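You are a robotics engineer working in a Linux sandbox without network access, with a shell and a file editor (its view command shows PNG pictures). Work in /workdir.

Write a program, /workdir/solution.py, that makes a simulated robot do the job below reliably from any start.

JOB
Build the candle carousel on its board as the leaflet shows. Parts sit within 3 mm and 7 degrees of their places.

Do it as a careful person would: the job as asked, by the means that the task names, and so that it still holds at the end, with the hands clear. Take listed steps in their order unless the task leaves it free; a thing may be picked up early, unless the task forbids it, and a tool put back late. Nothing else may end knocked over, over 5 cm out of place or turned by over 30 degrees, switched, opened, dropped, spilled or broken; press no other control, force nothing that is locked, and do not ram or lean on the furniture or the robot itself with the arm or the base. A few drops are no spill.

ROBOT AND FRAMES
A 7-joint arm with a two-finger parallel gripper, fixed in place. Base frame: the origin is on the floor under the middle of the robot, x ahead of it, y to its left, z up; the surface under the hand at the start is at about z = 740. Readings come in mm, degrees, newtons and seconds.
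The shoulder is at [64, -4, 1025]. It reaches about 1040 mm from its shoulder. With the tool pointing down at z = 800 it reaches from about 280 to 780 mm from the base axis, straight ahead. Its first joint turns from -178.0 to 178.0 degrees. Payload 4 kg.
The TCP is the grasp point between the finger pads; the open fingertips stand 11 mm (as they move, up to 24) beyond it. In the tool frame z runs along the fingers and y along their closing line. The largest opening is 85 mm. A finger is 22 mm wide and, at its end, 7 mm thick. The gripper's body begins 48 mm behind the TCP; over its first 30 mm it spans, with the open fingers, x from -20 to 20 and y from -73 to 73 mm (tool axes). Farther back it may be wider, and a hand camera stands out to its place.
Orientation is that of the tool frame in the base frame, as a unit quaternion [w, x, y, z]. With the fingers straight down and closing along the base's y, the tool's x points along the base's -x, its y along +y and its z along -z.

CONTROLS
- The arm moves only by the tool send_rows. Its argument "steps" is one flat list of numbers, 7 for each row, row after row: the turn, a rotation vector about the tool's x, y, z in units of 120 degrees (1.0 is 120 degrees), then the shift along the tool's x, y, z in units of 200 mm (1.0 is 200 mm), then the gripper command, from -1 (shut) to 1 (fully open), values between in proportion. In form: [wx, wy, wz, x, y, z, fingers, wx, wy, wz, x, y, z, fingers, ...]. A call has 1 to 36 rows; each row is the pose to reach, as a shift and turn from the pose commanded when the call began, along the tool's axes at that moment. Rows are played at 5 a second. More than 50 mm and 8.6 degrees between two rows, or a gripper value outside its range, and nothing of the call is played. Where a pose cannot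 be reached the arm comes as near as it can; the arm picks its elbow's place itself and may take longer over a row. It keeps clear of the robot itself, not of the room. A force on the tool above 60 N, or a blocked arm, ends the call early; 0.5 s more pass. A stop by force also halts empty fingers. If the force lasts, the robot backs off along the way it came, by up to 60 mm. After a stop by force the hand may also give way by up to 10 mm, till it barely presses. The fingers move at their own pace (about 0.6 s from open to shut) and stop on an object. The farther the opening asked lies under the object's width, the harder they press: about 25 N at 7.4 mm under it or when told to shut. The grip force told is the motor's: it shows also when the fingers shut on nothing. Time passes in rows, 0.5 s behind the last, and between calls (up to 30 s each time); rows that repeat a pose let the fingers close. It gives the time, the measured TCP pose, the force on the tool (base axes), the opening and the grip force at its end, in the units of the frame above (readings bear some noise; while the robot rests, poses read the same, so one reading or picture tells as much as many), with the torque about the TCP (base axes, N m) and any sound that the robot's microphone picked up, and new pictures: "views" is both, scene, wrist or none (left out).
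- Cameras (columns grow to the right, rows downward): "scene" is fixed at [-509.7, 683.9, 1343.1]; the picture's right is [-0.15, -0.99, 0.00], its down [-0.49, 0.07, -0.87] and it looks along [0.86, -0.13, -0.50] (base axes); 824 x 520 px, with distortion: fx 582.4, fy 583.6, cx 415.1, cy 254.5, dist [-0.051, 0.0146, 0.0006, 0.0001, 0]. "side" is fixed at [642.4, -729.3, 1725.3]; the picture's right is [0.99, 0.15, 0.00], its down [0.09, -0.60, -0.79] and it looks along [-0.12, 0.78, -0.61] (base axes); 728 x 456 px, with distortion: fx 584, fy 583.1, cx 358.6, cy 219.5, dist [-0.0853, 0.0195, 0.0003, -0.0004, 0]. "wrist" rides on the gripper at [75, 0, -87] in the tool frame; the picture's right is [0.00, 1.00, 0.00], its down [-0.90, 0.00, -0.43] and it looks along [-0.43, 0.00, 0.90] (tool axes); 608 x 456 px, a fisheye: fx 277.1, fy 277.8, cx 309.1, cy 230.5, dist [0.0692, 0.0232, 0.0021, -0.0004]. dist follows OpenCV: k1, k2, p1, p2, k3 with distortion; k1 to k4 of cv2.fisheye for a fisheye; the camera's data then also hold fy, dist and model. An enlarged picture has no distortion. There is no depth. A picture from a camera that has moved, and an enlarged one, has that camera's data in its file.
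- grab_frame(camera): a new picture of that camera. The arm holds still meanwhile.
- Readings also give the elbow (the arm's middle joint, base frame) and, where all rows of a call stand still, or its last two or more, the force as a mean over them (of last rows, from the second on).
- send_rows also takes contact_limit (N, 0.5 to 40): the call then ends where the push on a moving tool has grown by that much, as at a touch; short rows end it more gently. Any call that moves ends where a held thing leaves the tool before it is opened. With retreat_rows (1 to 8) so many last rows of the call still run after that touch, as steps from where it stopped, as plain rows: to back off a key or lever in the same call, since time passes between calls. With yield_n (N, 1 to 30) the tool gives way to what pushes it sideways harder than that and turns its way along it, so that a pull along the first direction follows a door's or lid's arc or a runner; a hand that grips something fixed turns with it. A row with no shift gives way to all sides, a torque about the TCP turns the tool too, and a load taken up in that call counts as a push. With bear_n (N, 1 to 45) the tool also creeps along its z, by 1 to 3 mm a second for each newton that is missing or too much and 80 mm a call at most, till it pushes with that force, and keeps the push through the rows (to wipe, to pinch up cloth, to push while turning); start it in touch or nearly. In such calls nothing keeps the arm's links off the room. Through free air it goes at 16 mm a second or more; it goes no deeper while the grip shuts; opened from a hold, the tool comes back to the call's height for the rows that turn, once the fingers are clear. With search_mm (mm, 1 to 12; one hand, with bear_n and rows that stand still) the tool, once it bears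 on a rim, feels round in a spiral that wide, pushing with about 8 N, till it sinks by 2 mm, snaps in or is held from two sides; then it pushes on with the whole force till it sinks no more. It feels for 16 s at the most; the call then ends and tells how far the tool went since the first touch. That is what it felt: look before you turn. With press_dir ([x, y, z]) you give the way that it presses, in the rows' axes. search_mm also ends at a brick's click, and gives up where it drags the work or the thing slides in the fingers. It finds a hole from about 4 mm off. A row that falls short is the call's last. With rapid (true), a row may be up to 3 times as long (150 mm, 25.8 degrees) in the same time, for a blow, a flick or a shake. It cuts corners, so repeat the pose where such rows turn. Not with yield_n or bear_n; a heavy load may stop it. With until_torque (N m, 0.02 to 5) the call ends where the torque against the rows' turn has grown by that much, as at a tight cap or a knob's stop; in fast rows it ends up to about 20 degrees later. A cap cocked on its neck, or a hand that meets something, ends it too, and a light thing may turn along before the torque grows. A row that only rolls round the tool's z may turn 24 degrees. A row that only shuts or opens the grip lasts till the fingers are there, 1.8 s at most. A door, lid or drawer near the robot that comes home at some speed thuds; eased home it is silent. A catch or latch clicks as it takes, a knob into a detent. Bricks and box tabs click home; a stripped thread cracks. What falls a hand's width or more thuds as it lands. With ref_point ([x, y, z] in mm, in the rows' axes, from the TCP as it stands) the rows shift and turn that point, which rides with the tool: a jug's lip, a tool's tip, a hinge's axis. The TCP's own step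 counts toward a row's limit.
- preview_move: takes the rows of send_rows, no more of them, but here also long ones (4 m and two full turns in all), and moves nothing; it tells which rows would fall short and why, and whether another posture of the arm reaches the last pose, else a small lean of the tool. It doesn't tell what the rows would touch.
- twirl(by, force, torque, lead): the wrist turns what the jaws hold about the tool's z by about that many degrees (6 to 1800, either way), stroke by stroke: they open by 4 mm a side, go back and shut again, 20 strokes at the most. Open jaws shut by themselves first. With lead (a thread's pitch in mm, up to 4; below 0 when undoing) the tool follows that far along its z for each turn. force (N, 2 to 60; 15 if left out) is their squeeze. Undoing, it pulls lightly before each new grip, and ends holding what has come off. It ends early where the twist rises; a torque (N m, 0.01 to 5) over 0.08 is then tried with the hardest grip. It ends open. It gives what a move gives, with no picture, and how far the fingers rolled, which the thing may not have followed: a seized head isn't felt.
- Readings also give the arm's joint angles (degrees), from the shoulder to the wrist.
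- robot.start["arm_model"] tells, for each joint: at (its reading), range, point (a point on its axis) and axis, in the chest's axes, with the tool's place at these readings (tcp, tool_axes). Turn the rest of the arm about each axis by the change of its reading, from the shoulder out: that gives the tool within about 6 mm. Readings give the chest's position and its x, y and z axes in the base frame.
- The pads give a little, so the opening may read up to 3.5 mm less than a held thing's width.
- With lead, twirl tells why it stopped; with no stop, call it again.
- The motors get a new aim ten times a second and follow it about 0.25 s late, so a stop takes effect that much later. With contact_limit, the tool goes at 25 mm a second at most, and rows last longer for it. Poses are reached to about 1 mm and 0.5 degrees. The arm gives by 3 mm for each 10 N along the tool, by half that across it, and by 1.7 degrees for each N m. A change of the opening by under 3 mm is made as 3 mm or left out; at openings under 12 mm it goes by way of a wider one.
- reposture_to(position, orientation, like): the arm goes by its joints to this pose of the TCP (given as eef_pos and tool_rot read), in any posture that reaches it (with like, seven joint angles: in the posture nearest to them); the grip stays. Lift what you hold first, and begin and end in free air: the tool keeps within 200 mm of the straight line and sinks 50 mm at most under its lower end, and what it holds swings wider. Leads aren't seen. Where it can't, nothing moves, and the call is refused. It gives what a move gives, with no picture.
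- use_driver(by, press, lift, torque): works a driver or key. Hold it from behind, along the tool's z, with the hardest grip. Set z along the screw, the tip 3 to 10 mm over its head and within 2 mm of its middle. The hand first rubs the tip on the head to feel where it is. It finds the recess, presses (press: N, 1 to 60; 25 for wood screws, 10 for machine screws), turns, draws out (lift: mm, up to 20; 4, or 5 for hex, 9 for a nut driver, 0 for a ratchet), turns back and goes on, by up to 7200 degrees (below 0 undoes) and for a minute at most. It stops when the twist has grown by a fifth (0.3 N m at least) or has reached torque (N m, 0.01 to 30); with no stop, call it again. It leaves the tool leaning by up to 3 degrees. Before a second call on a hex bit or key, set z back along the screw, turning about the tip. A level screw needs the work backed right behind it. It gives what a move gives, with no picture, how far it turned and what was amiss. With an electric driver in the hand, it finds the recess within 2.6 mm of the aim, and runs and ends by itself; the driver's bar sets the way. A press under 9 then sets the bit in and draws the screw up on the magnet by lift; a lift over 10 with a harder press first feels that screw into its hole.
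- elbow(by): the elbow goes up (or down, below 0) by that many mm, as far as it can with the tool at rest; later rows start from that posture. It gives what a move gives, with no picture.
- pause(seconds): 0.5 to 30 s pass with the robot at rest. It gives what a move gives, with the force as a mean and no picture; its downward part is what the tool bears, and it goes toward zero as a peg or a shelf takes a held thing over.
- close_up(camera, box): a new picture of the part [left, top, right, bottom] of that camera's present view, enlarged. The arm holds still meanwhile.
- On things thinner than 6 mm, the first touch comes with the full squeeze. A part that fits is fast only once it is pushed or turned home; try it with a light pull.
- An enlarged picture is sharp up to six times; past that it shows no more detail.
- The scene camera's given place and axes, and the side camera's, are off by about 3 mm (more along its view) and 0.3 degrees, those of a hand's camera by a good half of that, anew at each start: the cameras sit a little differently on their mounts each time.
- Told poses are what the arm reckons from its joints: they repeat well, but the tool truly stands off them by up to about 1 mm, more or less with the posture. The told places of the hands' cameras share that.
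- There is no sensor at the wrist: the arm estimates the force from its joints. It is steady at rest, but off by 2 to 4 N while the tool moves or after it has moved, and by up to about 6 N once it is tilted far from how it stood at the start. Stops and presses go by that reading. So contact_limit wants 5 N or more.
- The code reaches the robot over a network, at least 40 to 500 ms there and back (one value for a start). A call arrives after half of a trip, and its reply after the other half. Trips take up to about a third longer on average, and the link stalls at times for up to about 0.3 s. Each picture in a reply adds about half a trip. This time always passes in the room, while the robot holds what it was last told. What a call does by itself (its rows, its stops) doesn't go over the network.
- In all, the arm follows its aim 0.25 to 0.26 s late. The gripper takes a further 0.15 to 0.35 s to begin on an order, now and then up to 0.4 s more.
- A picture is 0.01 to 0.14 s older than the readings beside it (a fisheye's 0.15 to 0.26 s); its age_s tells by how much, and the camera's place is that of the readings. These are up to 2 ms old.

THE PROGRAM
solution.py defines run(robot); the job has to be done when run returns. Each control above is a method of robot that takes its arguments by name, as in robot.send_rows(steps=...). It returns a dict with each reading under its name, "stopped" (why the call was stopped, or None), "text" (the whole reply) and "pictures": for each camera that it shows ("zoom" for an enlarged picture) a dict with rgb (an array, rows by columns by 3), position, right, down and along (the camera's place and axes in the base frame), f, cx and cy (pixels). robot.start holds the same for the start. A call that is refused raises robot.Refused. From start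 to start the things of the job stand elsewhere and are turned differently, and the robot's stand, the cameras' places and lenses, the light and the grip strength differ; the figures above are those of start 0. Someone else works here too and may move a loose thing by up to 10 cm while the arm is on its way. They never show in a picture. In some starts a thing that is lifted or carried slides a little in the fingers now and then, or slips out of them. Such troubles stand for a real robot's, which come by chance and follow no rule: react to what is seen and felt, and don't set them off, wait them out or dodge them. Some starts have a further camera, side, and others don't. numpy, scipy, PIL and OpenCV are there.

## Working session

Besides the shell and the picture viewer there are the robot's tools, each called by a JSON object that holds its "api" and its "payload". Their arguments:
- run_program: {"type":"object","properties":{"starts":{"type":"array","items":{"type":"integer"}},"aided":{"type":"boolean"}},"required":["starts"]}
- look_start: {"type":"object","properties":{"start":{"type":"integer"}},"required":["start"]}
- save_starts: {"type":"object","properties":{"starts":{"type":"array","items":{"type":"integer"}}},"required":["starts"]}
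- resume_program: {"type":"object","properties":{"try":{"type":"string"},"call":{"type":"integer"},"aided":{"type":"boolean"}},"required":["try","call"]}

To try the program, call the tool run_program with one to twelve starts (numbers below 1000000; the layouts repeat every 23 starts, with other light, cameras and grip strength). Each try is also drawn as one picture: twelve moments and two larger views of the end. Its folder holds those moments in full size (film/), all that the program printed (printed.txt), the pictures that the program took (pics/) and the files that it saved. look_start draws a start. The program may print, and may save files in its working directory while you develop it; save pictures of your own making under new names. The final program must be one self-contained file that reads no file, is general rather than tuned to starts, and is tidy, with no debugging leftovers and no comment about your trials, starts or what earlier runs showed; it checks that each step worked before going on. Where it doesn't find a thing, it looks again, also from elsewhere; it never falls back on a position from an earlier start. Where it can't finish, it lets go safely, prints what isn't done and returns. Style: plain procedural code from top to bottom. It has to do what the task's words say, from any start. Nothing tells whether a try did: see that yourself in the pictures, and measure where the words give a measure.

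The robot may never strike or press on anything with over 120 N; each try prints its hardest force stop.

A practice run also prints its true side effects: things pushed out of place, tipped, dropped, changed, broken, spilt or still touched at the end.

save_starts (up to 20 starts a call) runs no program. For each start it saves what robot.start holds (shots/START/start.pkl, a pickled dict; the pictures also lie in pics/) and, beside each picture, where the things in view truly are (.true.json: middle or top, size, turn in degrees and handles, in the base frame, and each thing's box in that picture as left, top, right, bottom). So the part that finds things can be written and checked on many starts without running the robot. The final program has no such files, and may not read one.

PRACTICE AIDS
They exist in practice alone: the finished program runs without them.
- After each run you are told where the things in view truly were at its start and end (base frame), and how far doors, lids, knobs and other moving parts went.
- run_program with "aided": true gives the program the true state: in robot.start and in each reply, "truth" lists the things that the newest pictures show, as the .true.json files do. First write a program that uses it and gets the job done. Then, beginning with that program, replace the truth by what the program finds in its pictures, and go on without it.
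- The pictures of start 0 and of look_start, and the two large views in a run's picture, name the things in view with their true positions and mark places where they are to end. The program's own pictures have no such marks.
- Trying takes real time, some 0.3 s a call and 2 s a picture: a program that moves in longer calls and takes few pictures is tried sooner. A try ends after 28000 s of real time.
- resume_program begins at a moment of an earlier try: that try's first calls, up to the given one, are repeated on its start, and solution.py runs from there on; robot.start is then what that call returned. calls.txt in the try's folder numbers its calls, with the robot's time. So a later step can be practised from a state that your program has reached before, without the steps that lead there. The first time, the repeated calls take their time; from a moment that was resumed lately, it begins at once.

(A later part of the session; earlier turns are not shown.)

```bash
cd /workdir; cat src/a_math.py src/b_shape.py src/e_arm.py
```

```text
"""Builds the candle carousel: finds each part by fitting its shape to the hand camera's pictures,
plans a clear grip, measures the part in the fingers, sets it in by feel and checks the result."""
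import cv2
import numpy as np
from scipy import ndimage
from scipy.spatial import ConvexHull, cKDTree
from scipy.spatial.transform import Rotation

cv2.setNumThreads(1)
UP = np.array([0.0, 0.0, 1.0])


# ---------------------------------------------------------------- poses (4 x 4, mm and degrees)

def unit(v):
    v = np.asarray(v, float)
    return v / (np.linalg.norm(v, axis=-1, keepdims=True) + 1e-12)


def pose(R=np.eye(3), p=(0, 0, 0)):
    T = np.eye(4)
    T[:3, :3], T[:3, 3] = R, p
    return T


def shift(x, y, z):
    return pose(p=(x, y, z))


def spin(vector):
    """Rotation matrix of a rotation vector in radians."""
    return cv2.Rodrigues(np.asarray(vector, float).reshape(3, 1))[0]


def turn(axis, degrees):
    return pose(spin(np.eye(3)["xyz".index(axis)] * np.radians(degrees)))


def rotvec(R):
    return Rotation.from_matrix(R).as_rotvec()


def inverse(T):
    return pose(T[:3, :3].T, -T[:3, :3].T @ T[:3, 3])


def apply(T, points):
    return np.asarray(points, float) @ T[:3, :3].T + T[:3, 3]


def moved(T, by):
    return pose(T[:3, :3], T[:3, 3] + by)


def angle(a, b):
    return np.degrees(np.arccos(np.clip(unit(a) @ unit(b), -1, 1)))


def apart(A, B):
    """Distance and angle between two poses."""
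    cosine = (np.trace(A[:3, :3].T @ B[:3, :3]) - 1) / 2
    return np.linalg.norm(A[:3, 3] - B[:3, 3]), np.degrees(np.arccos(np.clip(cosine, -1, 1)))


def between(A, B, share):
    R = A[:3, :3] @ spin(rotvec(A[:3, :3].T @ B[:3, :3]) * share)
    return pose(R, A[:3, 3] + (B[:3, 3] - A[:3, 3]) * share)


def swing(a, b):
    """The shortest rotation that takes direction a to direction b."""
    axis = np.cross(unit(a), unit(b))
    if np.linalg.norm(axis) < 1e-6:
        axis = np.cross(a, [0.6, 0.8, 0.013])
    return spin(unit(axis) * np.radians(angle(a, b)))


def heading(v):
    return np.degrees(np.arctan2(v[1], v[0]))


def wrap(degrees, period=360):
    return (degrees + period / 2) % period - period / 2


# ---------------------------------------------------------------- shapes made of convex solids

def circle(radius, z, x=0.0, y=0.0, count=None):
    count = count or (24 if radius < 8 else 48)
    a = np.arange(count) * 2 * np.pi / count
    radius = radius * 2 / (1 + np.cos(np.pi / count))
    return np.c_[x + radius * np.cos(a), y + radius * np.sin(a), np.full(count, float(z))]


def lathe(*profile):
    """Corner points of a turned convex piece, from its (radius, height) pairs."""
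    count = 24 if max(r for r, _ in profile) < 8 else 48
    return np.vstack([circle(r, z, count=count) for r, z in profile])


def block(x0, x1, y0, y1, z0, z1):
    return np.array([(x, y, z) for x in (x0, x1) for y in (y0, y1) for z in (z0, z1)], float)


def prism(outline, z0, z1):
    return np.array([(x, y, z) for x, y in outline for z in (z0, z1)], float)


def line_points(a, b, spacing):
    count = max(1, int(round(np.linalg.norm(b - a) / spacing)))
    return a + (b - a) * ((np.arange(count) + 0.5) / count)[:, None]


def face_points(corners, spacing):
    """Points spread over a triangle, in rows along its longest side."""
    k = np.argmax([np.linalg.norm(corners[i - 1] - corners[i - 2]) for i in range(3)])
    tip, a, b = corners[k], corners[k - 1], corners[k - 2]
    height = np.linalg.norm(np.cross(tip - a, unit(b - a)))
    rows = max(1, int(np.ceil(height / spacing)))
    return np.vstack([line_points(a + (tip - a) * s, b + (tip - b) * s, spacing)
                      for s in (np.arange(rows) + 0.3) / rows])


def thinned(points, cell):
    """Indices of one point for each occupied cell of a grid."""
    return np.unique(np.floor(points / cell + 0.37).astype(int), axis=0, return_index=True)[1]


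def make_shape(pieces, marks=(), spacing=1.5):
    """pieces: (paint, corner points) of convex solids. marks: (paint, outline, normal) of flat
    figures on them, such as holes. Gives the solids, their edges and points on the skin."""
    solids, edges, skin = [], [], []
    for index, (paint, points) in enumerate(pieces):
        hull = ConvexHull(points)
        normals = hull.equations[:, :3]
        planes = np.unique(hull.equations.round(4), axis=0)
        solids.append(dict(paint=paint, corners=points[hull.vertices], planes=planes))
        for i, corners in enumerate(hull.simplices):
            for p in face_points(points[corners], 2.0 * spacing / 1.5):
                skin.append([*p, *normals[i], paint, index])
            for k, j in enumerate(hull.neighbors[i]):
                if j > i and normals[i] @ normals[j] < 0.99995:
                    a, b = points[np.delete(corners, k)]
                    along = line_points(a, b, spacing)
                    length = np.linalg.norm(b - a) / len(along)
                    edges += [[*p, *unit(b - a), *normals[i], *normals[j], paint, index, length] for p in along]
    for paint, outline, normal in marks:
        for a, b in zip(outline, np.roll(outline, -1, axis=0)):
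            out = unit(np.cross(b - a, normal))
            out *= np.sign(out @ (a - outline.mean(0)))
            along = line_points(a, b, spacing * 0.6)
            length = 1.5 * np.linalg.norm(b - a) / len(along)
            edges += [[*p, *unit(b - a), *normal, *out, paint, -1, length] for p in along]
    skin, edges = np.array(skin), np.array(edges)
    bare = np.ones(len(skin), bool)
    for index, s in enumerate(solids):
        bare &= (skin[:, 7] == index) | (depth_outside(s, skin[:, :3] + 0.2 * skin[:, 3:6]) > 0)
    skin = skin[bare]
    skin = skin[thinned(skin[:, :3], 2.0 * spacing / 1.5)]
    corners = np.vstack([s["corners"] for s in solids])
    middle = (corners.min(0) + corners.max(0)) / 2
    return dict(solids=solids, edges=edges, skin=skin, corners=corners, middle=middle,
                radius=np.linalg.norm(corners - middle, axis=1).max(),
                cloud=np.vstack([skin[:, :3], corners[thinned(corners, 1.5)]]))


def depth_outside(solid, points):
    return (points @ solid["planes"][:, :3].T + solid["planes"][:, 3]).max(1)


def ray_entry(solid, eye, rays):
    """Share of each ray from the eye at which it enters the solid; infinite where it misses."""
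    planes = solid["planes"]
    rate = rays @ planes[:, :3].T
    with np.errstate(divide="ignore", invalid="ignore"):
        share = -(planes[:, :3] @ eye + planes[:, 3]) / rate
    enter = np.where(rate < 0, share, -np.inf).max(1)
    leave = np.where(rate > 0, share, np.inf).min(1)
    return np.where((enter < leave) & (leave > 0), enter, np.inf)


def outline_points(shape, eye, most):
    """Edge points seen from the eye (shape's frame): rows of place, outward direction, paint and
    a flag that tells whether more of the same paint lies behind them."""
    e = shape["edges"]
    sight = eye - e[:, :3]
    first = np.einsum("ij,ij->i", sight, e[:, 6:9])
    second = np.einsum("ij,ij->i", sight, e[:, 9:12])
    mark = e[:, 13] < 0
    e = e[np.where(mark, first > 0.45 * np.linalg.norm(eye - shape["middle"]), first * second < 0)]
    if not len(e):
        return np.zeros((0, 8))
    run = np.cumsum(e[:, 14])
    e = e[np.unique(np.searchsorted(run, np.linspace(0, run[-1], 2 * most, endpoint=False)))]
    mark = e[:, 13] < 0
    sight = eye - e[:, :3]
    out = unit(np.cross(e[:, 3:6], sight))
    side = np.where(mark[:, None], e[:, 9:12], e[:, 6:9] + e[:, 9:12])
    out *= np.sign(np.einsum("ij,ij->i", out, side))[:, None]
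    rays = 0.25 * out * ~mark[:, None] - sight
    slack = np.where(mark, 5.0, 0.3) / np.linalg.norm(sight, axis=1)
    hidden, inner = np.zeros(len(e), bool), np.zeros(len(e), bool)
    for index, s in enumerate(shape["solids"]):
        share = np.where(e[:, 13] == index, np.inf, ray_entry(s, eye, rays))
        hidden |= share < 1 - slack
        inner |= np.isfinite(share) & (e[:, 12] == s["paint"]) & ~mark
    rows = np.c_[e[:, :3], out, e[:, 12], inner][~hidden]
    return rows[np.linspace(0, len(rows) - 1, most).astype(int)] if len(rows) > most else rows


# ---------------------------------------------------------------- the arm

def learn_arm():
    """Link lengths, from the arm's model with all joints turned back to zero."""
    start = S["robot"].start
    model = start["arm_model"]
    points = np.array(model["point"] + [model["tcp"]], float) + start["chest position"]
    for k in range(6, -1, -1):
        R = spin(unit(model["axis"][k]) * -np.radians(model["at"][k]))
        points[k + 1:] = (points[k + 1:] - points[k]) @ R.T + points[k]
    heights = points[:, 2]
    S["arm"] = dict(shoulder=np.array([*points[0, :2], heights[1]]), side=points[5, 1] - points[0, 1],
                    upper=heights[3] - heights[1], fore=heights[5] - heights[3], hand=heights[7] - heights[5])


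def joints_for(T):
    """Joint angles of the elbow-up posture with the tool at T; None where the arm is too short."""
    arm = S["arm"]
    upper, fore = arm["upper"], arm["fore"]
    x, y, z = T[:3, 3] - arm["hand"] * T[:3, 2] - arm["shoulder"]
    out = np.sqrt(max(x * x + y * y - arm["side"] ** 2, 1.0))
    cosine = (out * out + z * z - upper ** 2 - fore ** 2) / (2 * upper * fore)
    if abs(cosine) >= 1:
        return None
    q4 = np.arccos(cosine)
    q1 = np.arctan2(y, x) - np.arctan2(arm["side"], out)
    q2 = np.arctan2(out, z) - np.arctan2(fore * np.sin(q4), upper + fore * cosine)
    M = (spin([0, 0, q1]) @ spin([0, q2 + q4, 0])).T @ T[:3, :3]
    q5, q6 = -np.arctan2(M[1, 2], M[0, 2]), np.arccos(np.clip(M[2, 2], -1, 1))
    return np.degrees([q1, q2, 0, q4, q5, q6, -np.arctan2(-M[2, 1], M[2, 0])])


def tool_for(q):
    arm = S["arm"]
    return (shift(*arm["shoulder"]) @ turn("z", q[0]) @ shift(0, arm["side"], 0) @ turn("y", q[1])
            @ shift(0, 0, arm["upper"]) @ turn("y", q[3]) @ shift(0, 0, arm["fore"]) @ turn("z", -q[4])
            @ turn("y", q[5]) @ turn("z", 180 - q[6]) @ shift(0, 0, arm["hand"]))


def ease(T):
    """How many degrees the nearest joint has left to its working limit at this tool pose."""
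    q = joints_for(T)
    if q is None:
        return -90.0
    return min(q[3] - 14, 141 - q[3], 105 - abs(q[4]), q[5] - 14, 113 - q[5], 166 - abs(q[6]))


def take_reading(reply):
    w, x, y, z = reply["tool_rot"]
    S["reading"] = reply
    S["tool"] = pose(Rotation.from_quat([x, y, z, w]).as_matrix(), reply["eef_pos"])
    log("reading", reply["time"], S["tool"][:3, 3], reply["wrist_force"], reply["opening"], reply["grasp_force"], reply["joint angles"], reply["stopped"], [l for l in reply["text"].split("\n") if l.split(":")[0] not in QUIET])  # DBG
    return reply


def rows_for(start, poses):
    rows = []
    for T in poses:
        step = inverse(start) @ T
        rows += [*np.degrees(rotvec(step[:3, :3])) / 120, *step[:3, 3] / 200, S["width"] / 42.5 - 1]
    return [float(v) for v in rows]


def play(poses, **options):
    """Sends tool poses as rows, in as many calls as needed. False when a call was cut short."""
    while poses:
        count = 1
        while count < min(36, len(poses)) and apart(S["aim"], poses[count])[1] < 160:
            count += 1
        now, poses = poses[:count], poses[count:]
        extra = {k: v for k, v in options.items() if k != "views" or not poses}
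        reply = take_reading(S["robot"].send_rows(steps=rows_for(S["aim"], now), **extra))
        distance, degrees = apart(S["tool"], now[-1])
        log("   aim error", (S["tool"][:3, 3] - now[-1][:3, 3]).round(1), round(degrees, 2), len(now), extra)  # DBG
        if reply["stopped"] or distance > 12 or degrees > 4:
            S["aim"] = S["tool"]
            return False
        S["aim"] = now[-1]
    return True


def paced(poses, speed, rate=8.0):
    """Rows along a path of poses, at most speed (mm) and rate (degrees) apart, eased at both ends."""
    gaps = [apart(a, b) for a, b in zip(poses, poses[1:])]
    clock = np.r_[0, np.cumsum([max(d / speed, a / rate) + 1e-9 for d, a in gaps])]
    count = int(np.ceil(clock[-1]))
    steps = np.ones(count) if count < 3 else np.r_[0.5, np.ones(count - 1), 0.5]
    rows = []
    for t in np.cumsum(steps) / steps.sum() * clock[-1]:
        k = min(np.searchsorted(clock, t), len(gaps))
        rows.append(between(poses[k - 1], poses[k], (t - clock[k - 1]) / (clock[k] - clock[k - 1])))
    return rows


def move(T, speed=40.0, rest=0, **options):
    """A straight move, then so many rows at rest."""
    return play(paced([S["aim"], T], speed) + [T] * rest, **options)


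def set_fingers(width, rest=3):
    S["width"] = float(np.clip(width, 0, 85))
    play([S["aim"]] * rest)


def sweep(A, B):
    """Tool poses from A to B with all joints turning evenly."""
    a, b = joints_for(A), joints_for(B)
    if a is None or b is None:
        return None
    if apart(A, S["aim"])[1] < 20:
        a[6] = S["reading"]["joint angles"][6] + wrap(a[6] - S["reading"]["joint angles"][6])
    count = int(max(np.abs(b - a).max() / 10, apart(A, B)[0] / 30)) + 2
    return [A] + [tool_for(a + (b - a) * k / count) for k in range(1, count)] + [B]
```

```bash
cd /workdir; cat src/c_parts.py
```

```text
# ---------------------------------------------------------------- the kit and the hand

RED, GREEN, WOOD, BROWN, TEAL, BLUE, METAL, WHITE, HOLE = range(9)
PAINTS = np.array([  # hue from, to, fading over; least saturation; least chroma
    [-6, 7, 4, 0.45, 0.08], [100, 162, 12, 0.30, 0.05], [31, 53, 5, 0.15, 0.22], [10, 26, 6, 0.18, 0.06],
    [170, 197, 8, 0.18, 0.08], [203, 222, 6, 0.12, 0.05]] + 3 * [[0, 0, 1, 1, 1]], np.float32)
BOARD = (380.0, 164.0)
BOARD_TOP, TABLE_TOP = -18.0, -30.0
RACKS = [(150, 320, 101, 131, 4), (150, 320, 19, 45, -6), (278, 328, -97, -47, -2), (-372, -105, 24, 46, -2),
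         (95, 104, -13, 13, -8), (-104, -95, -13, 13, -8), (-13, 13, 95, 104, -8), (-13, 13, -104, -95, -8)]
X_AXIS, Y_AXIS = np.eye(3)[:2]
TEA = 16.0
S = {}


def hole(radius, z, x=0.0, y=0.0, side=1):
    return HOLE, circle(radius, z, x, y), side * UP


def tip_reach(width):
    """How far the fingertips stand beyond the TCP at this opening."""
    return np.sqrt(57.15 ** 2 - (width / 2 - 4.9) ** 2) - 32.5


def hand_boxes(width):
    """Boxes (x, y, z ranges) round the half of the hand on the tool's +y; the camera comes last."""
    h, t = width / 2, tip_reach(width)
    return np.array([
        (-11, 11, h, h + 7, t - 38, t), (-7.5, 7.5, h, h + 13.5, t - 38, t - 5),
        (-15, 15, h, h + 17, t - 58, t - 37), (-15, 15, h + 10, h + 32, t - 62, t - 43),
        (-20, 20, h, 52 + 0.27 * width, -50, t - 50), (-20, 20, 0, 62 + 0.15 * width, -100, -48),
        (-39, 39, 0, 43, -170, -98), (-48, 48, 0, 48, -350, -170), (-55, -29, 0, 18, -121, -82),
        (35, 79, 0, 46, -168, -134), (38, 98, 0, 18, -125, -82)], float)


def resting_turns(kind):
    """Rotations in which the part lies steady on a flat top."""
    corners = kind["shape"]["corners"] - kind["weight"]
    found = [UP] if kind["name"] == "tree" else []
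    for up in -unit(np.unique(ConvexHull(corners).equations[:, :3].round(4), axis=0)):
        near = circle(0.1, 1, count=24) @ swing(UP, up).T
        if kind["round"]:
            up = np.array([np.hypot(up[0], up[1]), 0, up[2]])
            near = np.array([turn("y", a)[:3, :3] @ up for a in (-5, 5)])
        heights = -(unit(np.vstack([up, near])) @ corners.T).min(1)
        if heights.argmin() == 0 and all(angle(up, twin[:3, :3] @ other) > 12 for other in found for twin in kind["twins"]):
            found.append(up)
    return [pose(swing(up, UP)) for up in found]


def patch(width, axis, x=(0, 0), y=(0, 0), z=(0, 0), cost=0.0):
    """A place to grip: the points where the pads touch, seen along the closing axis."""
    points = np.stack(np.meshgrid(*[np.linspace(a, b, int(b - a) + 1) for a, b in (x, y, z)]), -1)
    return dict(width=width, axis=axis, points=points.reshape(-1, 3), cost=cost)


def describe(name, paint, pieces, marks=(), twins=1, weight=(0, 0, 0), **more):
    """twins: in how many turns about its z the part looks the same; 0 for any."""
    kind = dict(name=name, paint=paint, shape=make_shape(pieces, marks), round=twins not in (1, 2), count=twins,
                twins=[turn("z", 360 * k / max(twins, 1)) for k in range(max(twins, 1))],
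                weight=np.array(weight, float), outlines={}, turns={}, **more)
    cloud = kind["shape"]["cloud"]
    kind["cloud"] = cloud[thinned(cloud, 3.0)]
    if name == "beam":
        kind["twins"] += [T @ shift(0, 0, 11) @ turn("x", 180) for T in kind["twins"]]
    kind["rests"] = resting_turns(kind) if "holds" in more else [np.eye(4)]
    S["kinds"][name] = kind
    return kind


def describe_kit():
    """Shapes of the parts. number: how many the kit has. sink: how deep a part goes into its seat.
    ups: which way is up in the part as it commonly lies. The base's origin is the middle of its top."""
    S["kinds"] = {}
    corner = 94.8 / np.cos(np.pi / 8)
    octagon = [(corner * np.cos(a), corner * np.sin(a)) for a in np.radians(22.5 + 45 * np.arange(8))]
    describe("base", BROWN, [(BROWN, prism(octagon, -18, 0))],
             [hole(8.35, -1), hole(5.2, -1, 66), hole(5.2, -1, -66)]
             + [(METAL, circle(19.6, -1, x, y), UP) for x in (-50, 50) for y in (-50, 50)], 2, ups=[UP])
    describe("racks", TEAL, [(TEAL, block(*r[:4], BOARD_TOP, r[4])) for r in RACKS])

    slot = np.array([(16, -2.55, 14.2), (26, -2.55, 14.2), (26, 2.55, 14.2), (16, 2.55, 14.2)])
    describe("hub", RED, [(RED, lathe((29.7, 0), (29.7, 16))), (RED, lathe((9, 16), (9, 35.5), (3.2, 39))),
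                          (RED, lathe((3.2, 39), (5.7, 45), (0.8, 52)))],
             [(HOLE, apply(turn("z", a), slot), UP) for a in range(0, 360, 60)], 6, (0, 0, 10),
             holds=[patch(18, Y_AXIS, z=(19, 35.5)), patch(59.4, Y_AXIS, z=(1, 15), cost=1.5)],
             number=1, sink=26, ups=[UP])
    describe("post", RED, [(WOOD, lathe((4.2, 0), (5, 1), (5, 13))), (RED, lathe((8.9, 13), (8.9, 21.5), (7.2, 25))),
                           (RED, lathe((7.2, 25), (7.9, 30), (7.9, 111), (7.2, 116))),
                           (RED, lathe((7.2, 116), (8.9, 119.5), (8.9, 128))),
                           (WOOD, lathe((4, 128), (4, 140.8), (3.2, 142)))], twins=0, weight=(0, 0, 70),
             holds=[patch(17.8, Y_AXIS, z=(119.5, 128)), patch(15.8, Y_AXIS, z=(80, 102), cost=0.3)],
             number=2, sink=13, ups=[X_AXIS])
    skin = describe("tealight", RED, [(METAL, lathe((18.85, 0), (18.85, TEA)))], [(RED, circle(18.3, TEA - 0.4), UP)],
                    0, (0, 0, 8), holds=[patch(37.7, Y_AXIS, z=(0, TEA))], number=4, sink=6, ups=[UP])["shape"]["skin"]
    skin[skin[:, 5] > 0.9, 6] = RED
    describe("tree", GREEN, [(WOOD, lathe((2.2, 0), (3, 0.8), (3, 8))), (WOOD, lathe((7, 8), (7, 16))),
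                             (GREEN, lathe((13.35, 16), (13.35, 21.2), (7.5, 33.7))),
                             (GREEN, lathe((11.3, 33.7), (11.3, 39.3), (5.2, 51.4))),
                             (GREEN, lathe((8.8, 51.4), (8.8, 58.1), (0.7, 74)))], twins=0, weight=(0, 0, 34),
             holds=[patch(22.6, Y_AXIS, z=(33.7, 39.3)), patch(26.7, Y_AXIS, z=(16, 21.2), cost=0.3)],
             number=3, sink=8, ups=[UP, X_AXIS])
    describe("turntable", WHITE, [(WOOD, lathe((7, 0), (8, 1), (8, 14.6))), (WHITE, lathe((45.7, 14.6), (45.7, 25))),
                                  (WHITE, lathe((10, 25), (10, 47)))],
             [hole(3.2, 24.1, *(turn("z", a)[:2, 0] * 30.8)) for a in (0, 120, 240)]
             + [hole(3.1, 45.2), (WHITE, circle(45.7, 25), UP)], 3, (0, 0, 20),
             holds=[patch(20, Y_AXIS, z=(28, 46)), patch(16, Y_AXIS, z=(1, 12), cost=1.5),
                    patch(10.4, UP, x=(30, 44), y=(-7, 7), z=(19.8, 19.8), cost=2.5)],
             number=1, sink=13, ups=[UP])
    outline = [(a * x, b * y) for a in (1, -1) for b in (1, -1) for x, y in ((81.7, 6), (75.7, 12))]
    describe("beam", BROWN, [(BROWN, prism(outline, 0, 11))],
             [hole(r, 5.5 + side * z, x, side=side) for side in (1, -1)
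              for r, z, x in ((4.5, 4, 66), (4.5, 4, -66), (3.35, 4.5, 0))], 2, (0, 0, 5.5),
             holds=[patch(24, Y_AXIS, x=(x - 9, x + 9), z=(1, 10), cost=abs(x) / 40) for x in (0, -20, 20, -40, 40)]
             + [patch(11, UP, x=(-9, 9), y=(-11, 11), z=(5.5, 5.5), cost=1.5)], number=1, sink=14, ups=[UP])
    describe("spindle", WOOD, [(WOOD, lathe((1.25, 0), (2.75, 3), (2.75, 120))),
                               (WOOD, lathe((5, 120), (7.5, 124), (7.5, 138))),
                               (WOOD, lathe((7.5, 138), (19, 144), (19, 148))),
                               (WOOD, lathe((4, 148), (4, 172.5), (3.1, 174)))], twins=0, weight=(0, 0, 95),
             holds=[patch(8, Y_AXIS, z=(153, 172)), patch(5.5, Y_AXIS, z=(90, 110), cost=0.5)],
             number=1, sink=114, ups=[X_AXIS])
    half = [(22, 5.55), (89.5, 19.8), (93, 19.3), (96.7, 16.4), (100.5, 8.1), (102.2, 0)]
    blade = apply(shift(0, 0, 5.9) @ turn("x", 30), prism(half + [(x, -y) for x, y in half[:-1]], -0.9, 0.9))
    peg = np.vstack([block(-4.5, 4.5, -2.3, 2.3, -13, 0), block(-3.8, 3.8, -1.6, 1.6, -14, -13)])
    describe("vane", WOOD, [(WOOD, block(-5, 28, -4.9, 4.9, 0, 12)), (WOOD, peg), (WOOD, blade)], weight=(38, 0, 5),
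             holds=[patch(9.8, Y_AXIS, x=(-1, 17), z=(1, 11)), patch(12, UP, x=(10, 27), y=(-4, 4), z=(6, 6), cost=0.5)],
             number=6, sink=14, ups=[(0.1, -0.97, 0.2), (-0.13, -0.64, 0.76), (0, 0.52, 0.85)])
```

```bash
cd /workdir; cat src/d_vision.py
```

```text
# ---------------------------------------------------------------- pictures

def make_view(picture, tool, opening):
    R = Rotation.from_matrix(np.array([picture["right"], picture["down"], picture["along"]]).T).as_matrix()
    rgb = np.ascontiguousarray(picture["rgb"])
    view = dict(told=pose(R, picture["position"]), tool=tool, opening=opening, levels=[rgb], maps={},
                f=np.array([picture["f"], picture.get("fy") or picture["f"]], float),
                centre=np.array([picture["cx"], picture["cy"]], float), size=np.array(rgb.shape[1::-1]),
                bend=picture["dist"] if picture.get("model") == "fisheye" else None)
    for _ in range(3):
        view["levels"].append(cv2.pyrDown(view["levels"][-1]))
    return view


def camera(view):
    return view["told"] @ S["mount"]


def project(view, points):
    Y = apply(inverse(camera(view)), points)
    if view["bend"] is None:
        return Y[..., :2] / np.maximum(Y[..., 2:], 1.0) * view["f"] + view["centre"]
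    r = np.hypot(Y[..., 0], Y[..., 1]) + 1e-9
    a = np.minimum(np.arctan2(r, Y[..., 2]), 1.5)
    k1, k2, k3, k4 = view["bend"]
    b = a * a
    return Y[..., :2] * (a * (1 + b * (k1 + b * (k2 + b * (k3 + b * k4)))) / r)[..., None] * view["f"] + view["centre"]


def sight_lines(view, pixels):
    p = (np.asarray(pixels, float) - view["centre"]) / view["f"]
    if view["bend"] is None:
        return unit(np.c_[p, np.ones(len(p))]) @ camera(view)[:3, :3].T
    grid = np.linspace(0, 1.5, 300)
    r = np.linalg.norm(p, axis=1)
    a = np.interp(r, grid * np.polyval([*view["bend"][::-1], 1], grid * grid), grid)
    return np.c_[unit(p) * np.sin(a)[:, None], np.cos(a)] @ camera(view)[:3, :3].T


def on_level(view, pixels, z):
    eye, rays = camera(view)[:3, 3], sight_lines(view, pixels)
    return eye + rays * ((z - eye[2]) / np.minimum(rays[:, 2], -0.05))[:, None]


def in_frame(view, pixels, margin=4):
    inside = ((pixels > margin) & (pixels < view["size"] - 1 - margin)).all(-1)
    if view["bend"] is not None:
        inside &= np.linalg.norm(pixels - view["centre"], axis=-1) < 315
    return inside


def behind_hand(view, points):
    if view["tool"] is None:
        return np.zeros(len(points), bool)
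    boxes = hand_boxes(view["opening"])[:6] + [-1, 1, 0, 1, -1, 1]
    boxes = np.vstack([boxes, boxes * [1, 1, -1, -1, 1, 1]])
    back = inverse(view["tool"])
    eye = apply(back, camera(view)[:3, 3])
    rays = (apply(back, points) - eye)[:, None] + 1e-9
    a, b = (boxes[:, ::2] - eye) / rays, (boxes[:, 1::2] - eye) / rays
    enter, leave = np.minimum(a, b).max(2), np.maximum(a, b).min(2)
    return ((enter < leave) & (enter > 0) & (enter < 1)).any(1)


def behind_things(view, points, things):
    hidden = np.zeros(len(points), bool)
    for thing in things:
        shape, back = thing["kind"]["shape"], inverse(thing["T"])
        eye = apply(back, camera(view)[:3, 3])
        rays = apply(back, points) - eye
        near = np.linalg.norm(np.cross(unit(rays), shape["middle"] - eye), axis=1) < shape["radius"]
        for solid in shape["solids"] if near.any() else []:
            hidden[near] |= ray_entry(solid, eye, rays[near]) < 1 - 2.0 / np.linalg.norm(rays[near], axis=1)
    return hidden


def in_sight(view, points, things=()):
    return in_frame(view, project(view, points)) & ~behind_hand(view, points) & ~behind_things(view, points, things)


def likeness(rgb, paint):
    """From 0 to 1, how well colours (rows x columns x 3) pass for a paint, or for one paint a row."""
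    hsv = cv2.cvtColor(rgb.astype(np.float32) / S["grey"], cv2.COLOR_RGB2HSV)
    hue, saturation, value = wrap(hsv[..., 0] - 120) + 120, hsv[..., 1], hsv[..., 2]
    paint = np.reshape(paint, (-1, 1))
    low, high, fade, least, chroma = np.moveaxis(PAINTS[paint], -1, 0)
    like = (np.clip(np.minimum(hue - low, high - hue) / fade + 1, 0, 1)
            * np.clip((saturation / least - 0.6) / 0.4, 0, 1) * np.clip((saturation * value / chroma - 0.6) / 0.4, 0, 1))
    like = np.where(paint == METAL, np.clip((0.35 - saturation) / 0.15, 0, 1), like)
    return np.where(paint == WHITE, np.clip((value * (1 - 1.5 * saturation) - 0.75) / 0.65, 0, 1), like)


def paint_map(view, paint):
    if paint not in view["maps"]:
        like = likeness(cv2.GaussianBlur(view["levels"][0], (0, 0), 0.7), paint)
        view["maps"][paint] = cv2.GaussianBlur((255 * like).astype(np.uint8), (0, 0), 1.0)
    return view["maps"][paint]


def read_map(view, paint, pixels):
    p = np.clip(np.rint(pixels).astype(int), 0, view["size"] - 1)
    return paint_map(view, paint)[p[..., 1], p[..., 0]] / np.float32(255)


# ---------------------------------------------------------------- fitting a shape to pictures

def seen_outline(kind, T, view, things, most):
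    rows = outline_points(kind["shape"], apply(inverse(T), camera(view)[:3, 3]), most)
    return rows[in_sight(view, apply(T, rows[:, :3]), things)] if len(rows) else rows


def find_edges(view, T, rows, reach):
    """Looks for the edge that belongs to each outline point, up to reach (mm) either side of it.
    Gives the points, their outward directions, the edges' offsets in mm, a trust and mm per pixel."""
    X, N = apply(T, rows[:, :3]), rows[:, 3:6] @ T[:3, :3].T
    u = project(view, X)
    n = project(view, X + 0.02 * N) - u
    size = 0.02 / np.linalg.norm(n, axis=1)
    n = unit(n)
    span = max(reach / np.median(size), 2.5)
    level = int(np.clip(np.log2(span / 5), 0, 3))
    count = int(min(np.ceil(2 * span / 2 ** level), 40))
    t = 0.5 * np.arange(-count - 6, count + 7)
    rgb = np.zeros((len(u), len(t), 3), np.float32)
    for aside in (-1.2, 0, 1.2):
        P = ((u / 2 ** level + aside * n[:, ::-1] * [1, -1])[:, None] + n[:, None] * t[:, None]).astype(np.float32)
        rgb += cv2.remap(view["levels"][level], P[..., 0], P[..., 1], cv2.INTER_LINEAR, borderMode=cv2.BORDER_REPLICATE)
    rgb /= 3
    paint, inner = rows[:, 6].astype(int)[:, None], rows[:, 7:8]
    step = (rgb[:, 8:-4] - rgb[:, 4:-8]) / np.sqrt(rgb[:, 6:-6].mean(2, keepdims=True) + 40)
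    rise = step.mean(2)
    strength = np.sqrt(rise ** 2 + 3 * step.var(2))
    like = ndimage.uniform_filter1d(likeness(rgb, paint), 3, axis=1)
    inside, outside = like[:, 1:-11], like[:, 11:-1]
    fitting = (0.1 + 0.9 * inside) * (1 - 0.75 * outside * (1 - inner))
    fitting = np.where(paint == WHITE, np.where(inside > outside + 0.03, 1.0, 0.35), fitting)
    fitting = np.where(paint == METAL, 0.15, fitting)
    fitting = np.where(paint == HOLE, np.where(rise > 0, 0.8, 0.1), fitting)
    peak = (strength >= np.roll(strength, 1, 1)) & (strength >= np.roll(strength, -1, 1))
    peak[:, [0, -1]] = False
    t = t[6:-6]
    worth = peak * fitting * strength / (strength + 1.0)
    k = (worth * np.exp(-0.7 * (t / t[-1]) ** 2)).argmax(1).clip(1, len(t) - 2)
    i = np.arange(len(u))
    a, b, c = strength[i, k - 1], strength[i, k], strength[i, k + 1]
    offset = (t[k] + 0.5 * np.clip(0.5 * (a - c) / (a - 2 * b + c - 1e-9), -1, 1)) * 2 ** level * size
    return X, N, offset, worth[i, k] * in_frame(view, u), size


def solve_step(J, offsets, trust, scale, stiffness, pull):
    """Robust least squares: J x = offsets, with x drawn toward pull."""
    x = np.zeros(J.shape[1])
    for soft in (2.0, 1.4, 1.0, 1.0, 1.0):
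        weight = trust / (1 + ((offsets - J @ x) / (soft * scale)) ** 2) ** 2
        x = np.linalg.solve(J.T @ (J * weight[:, None]) + np.diag(stiffness), J.T @ (weight * offsets) + stiffness * pull)
    return x


def nudged(T, pivot, x):
    return shift(*(pivot + x[:3])) @ pose(spin(np.radians(x[3:6]))) @ shift(*-pivot) @ T


def fit(kind, T, views, things=(), reach=5.0, give=(6, 6, 6, 10, 10, 10), play=0.4, most=160):
    """Moves a pose until the part's outline lies on the edges in the views. give: how far the
    pose is free to move (mm, degrees); play: how far each view's own place may be off.
    Gives the pose and the share of the outline that was found."""
    first, middle = T, kind["shape"]["middle"]
    stiffness = 1 / np.r_[give, np.full(3 * len(views), play)] ** 2
    drift, share = np.zeros((len(views), 3)), 0.0
    finest = min(np.linalg.norm(camera(v)[:3, 3] - apply(T, middle)) / v["f"][0] for v in views)
    last = min(reach, max(3 * finest, 0.6))
    for turn_number, r in enumerate(np.geomspace(reach, last, 6).tolist() + [last]):
        if turn_number % 2 == 0:
            outlines = [seen_outline(kind, T, v, things, most) for v in views]
        if sum(map(len, outlines)) < 12:
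            return T, 0.0
        pivot, terms = apply(T, middle), []
        for k, (view, rows) in enumerate(zip(views, outlines)):
            if len(rows):
                X, N, offset, trust, size = find_edges(view, moved(T, drift[k]), rows, r)
                J = np.zeros((len(X), len(stiffness)))
                J[:, :3], J[:, 3:6], J[:, 6 + 3 * k:9 + 3 * k] = N, np.radians(np.cross(X - pivot, N)), N
                terms.append((J, offset, trust, size, rows[:, 6], rows[:, 7]))
        J, offset, trust, size, paint, inner = map(np.concatenate, zip(*terms))
        scale = np.maximum(0.35 * r, np.hypot(size, 0.15))
        pull = np.r_[apply(first, middle) - pivot, np.degrees(rotvec(first[:3, :3] @ T[:3, :3].T)), -drift.ravel()]
        x = solve_step(J, offset, trust * (1 - 0.5 * inner) / scale ** 2, scale, stiffness, pull)
        T, drift = nudged(T, pivot, x), drift + x[6:].reshape(-1, 3)
        found = (np.abs(offset - J @ x) < np.hypot(1.2 * size, 0.25)) * np.clip(trust / 0.3, 0, 1)
        counts = np.where(paint == METAL, 0.1, 1 - inner)
        share = found @ counts / (counts.sum() + 4)
    return T, share


def filled(kind, T, views, things=()):
    """The share of the part's own paint that shows where it should."""
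    skin = kind["shape"]["skin"]
    skin = skin[skin[:, 6] == kind["paint"]]
    skin = skin[::len(skin) // 150 + 1]
    X, total, area = apply(T, skin[:, :3]), 0.0, 1e-6
    for view in views:
        facing = np.einsum("ij,ij->i", skin[:, 3:6] @ T[:3, :3].T, unit(camera(view)[:3, 3] - X))
        facing = facing * (facing > 0.3) * in_sight(view, X, things)
        pixels = np.clip(project(view, X).round().astype(int), 0, view["size"] - 1)
        total += facing @ np.minimum(1.4 * likeness(view["levels"][0][pixels[None, :, 1], pixels[None, :, 0]], kind["paint"])[0], 1)
        area += facing.sum()
    return total / area


def turned_to_marks(kind, T, views, things=()):
    """The turn about its own axis at which a part's holes lie on the darkest spots."""
    edges = kind["shape"]["edges"]
    rims = edges[(edges[:, 12] == HOLE) & (edges[:, 6:9] @ T[2, :3] > 0.5)]
    if not len(rims):
        return T
    inside, outside = rims[:, :3] - 1.5 * rims[:, 9:12], rims[:, :3] + 2.5 * rims[:, 9:12]
    turns = [T @ turn("z", a) for a in np.arange(0, 360 / kind["count"], 3 if kind["round"] else 45)]
    scores = np.zeros(len(turns))
    for view in views:
        light = np.log(view["levels"][0].max(2) + 20.0)
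        points = np.array([[apply(A, ring) for ring in (inside, outside)] for A in turns])
        seen = in_sight(view, points[:, 0].reshape(-1, 3), things).reshape(len(turns), -1)
        p = np.clip(project(view, points).round().astype(int), 0, view["size"] - 1)
        values = light[p[..., 1], p[..., 0]]
        scores += (np.clip(values[:, 1] - values[:, 0], -0.6, 0.6) * seen).sum(1)
    return turns[scores.argmax()]


# ---------------------------------------------------------------- searching pictures for parts

def template(kind, eye):
    """Outline points in the part's own paint and their outward directions, roughly as seen from eye."""
    key = tuple(np.rint(unit(eye - kind["shape"]["middle"]) * 4).astype(int))
    if key not in kind["outlines"]:
        rows = outline_points(kind["shape"], kind["shape"]["middle"] + 280 * unit(np.add(key, 0.01)), 120)
        rows = rows[(rows[:, 6] == kind["paint"]) & (rows[:, 7] == 0)]
        if len(rows) < 12:
            rows = np.c_[np.tile(kind["shape"]["middle"], (12, 1)), np.zeros((12, 5))]
        kind["outlines"][key] = rows[np.linspace(0, len(rows), 48, endpoint=False).astype(int), :6]
    return kind["outlines"][key]


def either_side(view, kind, poses, rows):
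    """Pixels just inside and just outside the outline, for many poses at once."""
    X = rows[..., :3] @ poses[:, :3, :3].transpose(0, 2, 1) + poses[:, None, :3, 3]
    u = project(view, X)
    n = unit(project(view, X + rows[..., 3:6] @ poses[:, :3, :3].transpose(0, 2, 1)) - u)
    return u - 2.2 * n, u + 3.0 * n


def contrast(kind, inside, outside):
    gain = 5 if kind["paint"] == WHITE else 1.5
    return np.clip(gain * (inside - outside), -0.3, 1) * np.minimum(2 * inside, 1) * 0.75 + 0.25 * inside


def search_turns(kind, any_way):
    """Ways in which a loose part commonly lies, or may lie at all, about a point in its paint,
    with that point's height over the support."""
    shape = kind["shape"]
    skin = shape["skin"][shape["skin"][:, 6] == kind["paint"], :3]
    anchor = np.array([60, 0, 6]) if kind["name"] == "vane" else skin.mean(0)
    turns, heights = [], []
    for rest in kind["rests"]:
        if not any_way and min(angle(rest[2, :3], up) for up in kind["ups"]) > 15:
            continue
        span = np.linalg.norm(apply(rest, shape["corners"] - anchor)[:, :2], axis=1).max()
        if kind["round"] and abs(rest[2, 2]) > 0.99:
            leans = [(0, 0)] + [(a, yaw) for a in (18, 36) for yaw in range(0, 360, 40) if shape["radius"] < 55]
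            ways = [turn("z", yaw) @ turn("y", a) @ rest for a, yaw in leans]
        else:
            whole = {"base": 45, "beam": 180}.get(kind["name"], 360)
            ways = [turn("z", yaw) @ rest for yaw in np.arange(0, whole, min(230 / span, 20))]
        turns += [T @ shift(*-anchor) for T in ways]
        heights += [-apply(rest, shape["corners"] - anchor)[:, 2].min()] * len(ways)
    return np.array(turns), np.array(heights)


def sightings(kind, view, allowed, level, any_way):
    """Rough poses, each with a score, of what looks like the part in one view.
    allowed tells which points of the plane z = level are to be searched."""
    if any_way not in kind["turns"]:
        kind["turns"][any_way] = search_turns(kind, any_way)
    turns, heights = kind["turns"][any_way]
    like, eye = paint_map(view, kind["paint"]), camera(view)[:3, 3]
    flat = np.pad(like, 400).ravel()
    spacing = 4 if kind["paint"] == WHITE else 3
    pixels = np.argwhere(like[::spacing, ::spacing] > 130)[:, ::-1] * spacing
    points = on_level(view, pixels, level + 10)
    pixels = pixels[allowed(points) & in_sight(view, points)] if len(pixels) else pixels
    tiles = pixels // 36 @ [1, 100]
    found = []
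    for tile in np.unique(tiles):
        seeds = pixels[tiles == tile]
        if len(seeds) < 3:
            continue
        middle = seeds.mean(0, keepdims=True)
        poses = turns.copy()
        poses[:, :3, 3] += on_level(view, middle, level + heights)
        eyes = np.einsum("kji,kj->ki", poses[:, :3, :3], eye - poses[:, :3, 3])
        rows = np.array([template(kind, e) for e in eyes])
        inside, outside = (np.rint(np.clip(p - middle, -399, 399)).astype(np.int32) @ np.int32([1, like.shape[1] + 800])
                           for p in either_side(view, kind, poses, rows))
        at = ((seeds + 400) @ [1, like.shape[1] + 800]).astype(np.int32)
        rough = flat[at[:, None, None] + inside[:, ::4]].sum(2, np.int16)
        rough -= flat[at[:, None, None] + outside[:, ::4]].sum(2, np.int16) // 2
        i, k = np.unravel_index(np.argsort(-rough, axis=None)[:500], rough.shape)
        scores = contrast(kind, flat[at[i, None] + inside[k]] / 255, flat[at[i, None] + outside[k]] / 255).mean(1)
        for best in np.argsort(-scores)[:40:4]:
            if scores[best] > 0.4:
                place = on_level(view, seeds[i[best], None], level + heights[k[best]])[0]
                found.append((scores[best], moved(turns[k[best]], place), view))
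    return found


def settle(kind, T, views, things, along):
    """Random search near a rough pose for the best contrast in all views; along is the line of
    sight on which it was found."""
    chance = np.random.default_rng(1)
    middle, best = kind["shape"]["middle"], 0.0
    for spread in (1.0, 0.6, 0.35):
        poses = np.repeat(T[None], 200, 0)
        pivot = apply(T, middle)
        R = Rotation.from_rotvec(chance.normal(size=(200, 3)) * spread * [0.16, 0.16, 0.05]).as_matrix()
        by = (chance.normal(size=(200, 3)) * 1.5 + chance.normal(size=(200, 1)) * 10 * along) * spread
        R[:20] = np.eye(3)
        by[:20] = np.linspace(-27, 30, 20)[:, None] * along * spread
        poses[:, :3, :3] = R @ T[:3, :3]
        poses[:, :3, 3] = pivot + by - poses[:, :3, :3] @ middle
        total, count = np.zeros(200), 8
        for view in views:
            rows = template(kind, apply(inverse(T), camera(view)[:3, 3]))
            rows = rows[in_sight(view, apply(T, rows[:, :3]), things)]
            inside, outside = (read_map(view, kind["paint"], p) for p in either_side(view, kind, poses, rows))
            total, count = total + contrast(kind, inside, outside).sum(1), count + len(rows)
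        T, best = poses[total.argmax()], total.max() / count
    return T, best


def middle_of(thing):
    return apply(thing["T"], thing["kind"]["shape"]["middle"])


def gap(kind, A, B):
    """How far the part's body lies apart in two poses, whichever way round a round part is."""
    shape = kind["shape"]
    if kind["round"]:
        ends = shape["middle"] + np.outer([-1, 1], UP) * shape["radius"] * 0.8
        return np.linalg.norm(apply(A, ends) - apply(B, ends), axis=1).max()
    corners = shape["corners"][::4]
    return min(np.linalg.norm(apply(A, corners) - apply(B @ twin, corners), axis=1).max() for twin in kind["twins"])


def doubles(thing, other, views):
    """Whether a part lies in another one, or shows in the very same place in all the views."""
    skin, shape = thing["kind"]["shape"]["skin"], other["kind"]["shape"]
    X = apply(thing["T"], skin[::len(skin) // 100 + 1, :3])
    points = apply(inverse(other["T"]), X)
    if np.linalg.norm(points - shape["middle"], axis=1).min() > shape["radius"] + 30:
        return False
    if np.mean(np.min([depth_outside(s, points) for s in shape["solids"]], axis=0) < 2.0) > 0.35:
        return True
    return thing["kind"]["paint"] == other["kind"]["paint"] and all(
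        behind_things(v, X + 60 * unit(X - camera(v)[:3, 3]), [other]).mean() > 0.7 for v in views)


def best_views(views, point, count=3):
    near = [v for v in views if in_sight(v, point[None])[0] and unit(camera(v)[:3, 3] - point)[2] > 0.55]
    return sorted(near, key=lambda v: np.linalg.norm(camera(v)[:3, 3] - point))[:count]


def judged(kind, T, views, things, reach=5.0):
    """A part fitted from a rough pose, with its score."""
    T, share = fit(kind, T, views, things, reach, most=90)
    if kind["count"] > 2 and share > 0.3:
        T = turned_to_marks(kind, T, views, things)
    return dict(kind=kind, T=T, score=share * min(filled(kind, T, views, things) / 0.8, 1), seat=None)


def detect(kind, views, things, allowed, level, guesses=(), any_way=False):
    """All that passes for the part in the views and is none of the known things, best first."""
    rough = []
    for view in views:
        def its_own(points, view=view):
            distances = [np.linalg.norm(points - camera(v)[:3, 3], axis=1) + 999 * ~in_sight(v, points) for v in views]
            mine = np.linalg.norm(points - camera(view)[:3, 3], axis=1)
            unknown = ~behind_things(view, points - 30 * unit(camera(view)[:3, 3] - points),
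                                     [t for t in things if t["kind"]["paint"] == kind["paint"]])
            return allowed(points) & unknown & (mine < 1.08 * np.min(distances, axis=0))
        rough += sightings(kind, view, its_own, level, any_way)
    rough = [(2.0, T, None) for T in guesses] + sorted(rough, key=lambda r: -r[0])
    tried, found = [], []
    for score, T, view in rough:
        middle = apply(T, kind["shape"]["middle"])
        near = best_views(views, middle)
        crowd = [t for t in found if np.linalg.norm(middle_of(t) - middle) < 25]
        if (not near or len(tried) > 70 + len(guesses) or len(crowd) > 3 or any(t["score"] > 0.85 for t in crowd)
                or any(gap(kind, T, other) < 9 for other in tried)):
            continue
        tried.append(T)
        if view is not None:
            T, score = settle(kind, T, near, things, unit(camera(view)[:3, 3] - middle))
        if score > 0.42:
            found.append(judged(kind, T, near, things))
        log("   try", kind["name"], middle.round(), round(score, 2), round(found[-1]["score"], 2) if score > 0.42 else "")  # DBG
    kept = []
    for thing in sorted(found, key=lambda t: -t["score"]):
        near = best_views(views, middle_of(thing))
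        if thing["score"] > 0.4 and not any(doubles(thing, other, near) for other in kept + list(things)):
            kept.append(thing)
    return kept


def calibrate(base, views):
    """Fits the base's pose and the hand camera's true place on its mount together, from views of
    the base with the hand turned in different ways. Gives the share of the outline that fits."""
    stiffness = 1 / np.r_[9, 9, 9, 0.05, 0.05, 3, 1.5, 1.5, 1.5, 0.2, 0.2, 0.2, np.full(3 * len(views), 0.35)] ** 2
    drift = np.zeros((len(views), 3))
    for reach in (7, 5, 4, 3, 2, 1.4, 1, 0.8, 0.8):
        T, terms = base["T"], []
        for k, view in enumerate(views):
            X, N, offset, trust, size = find_edges(view, moved(T, drift[k]), seen_outline(base["kind"], T, view, (), 400), reach)
            sideways = N @ camera(view)[:3, :3]
            J = np.zeros((len(X), len(stiffness)))
            J[:, :3], J[:, 3:6], J[:, 12 + 3 * k:15 + 3 * k] = N, np.radians(np.cross(X - T[:3, 3], N)), N
            J[:, 6:9], J[:, 9:12] = -sideways, -np.radians(np.cross(apply(inverse(camera(view)), X), sideways))
            terms.append((J, offset, trust, size))
        J, offset, trust, size = map(np.concatenate, zip(*terms))
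        scale = np.maximum(0.35 * reach, np.hypot(size, 0.15))
        pull = -np.r_[0, 0, 0, np.degrees(rotvec(swing(UP, T[:3, 2])))[:2], 0, S["mount"][:3, 3],
                      np.degrees(rotvec(S["mount"][:3, :3])), drift.ravel()]
        x = solve_step(J, offset, 0.3 * trust / scale ** 2, scale, stiffness, pull)
        base["T"], drift = nudged(T, T[:3, 3], x), drift + x[12:].reshape(-1, 3)
        S["mount"] = S["mount"] @ pose(spin(np.radians(x[9:12])), x[6:9])
    return np.mean(np.abs(offset - J @ x) < 0.5)
```

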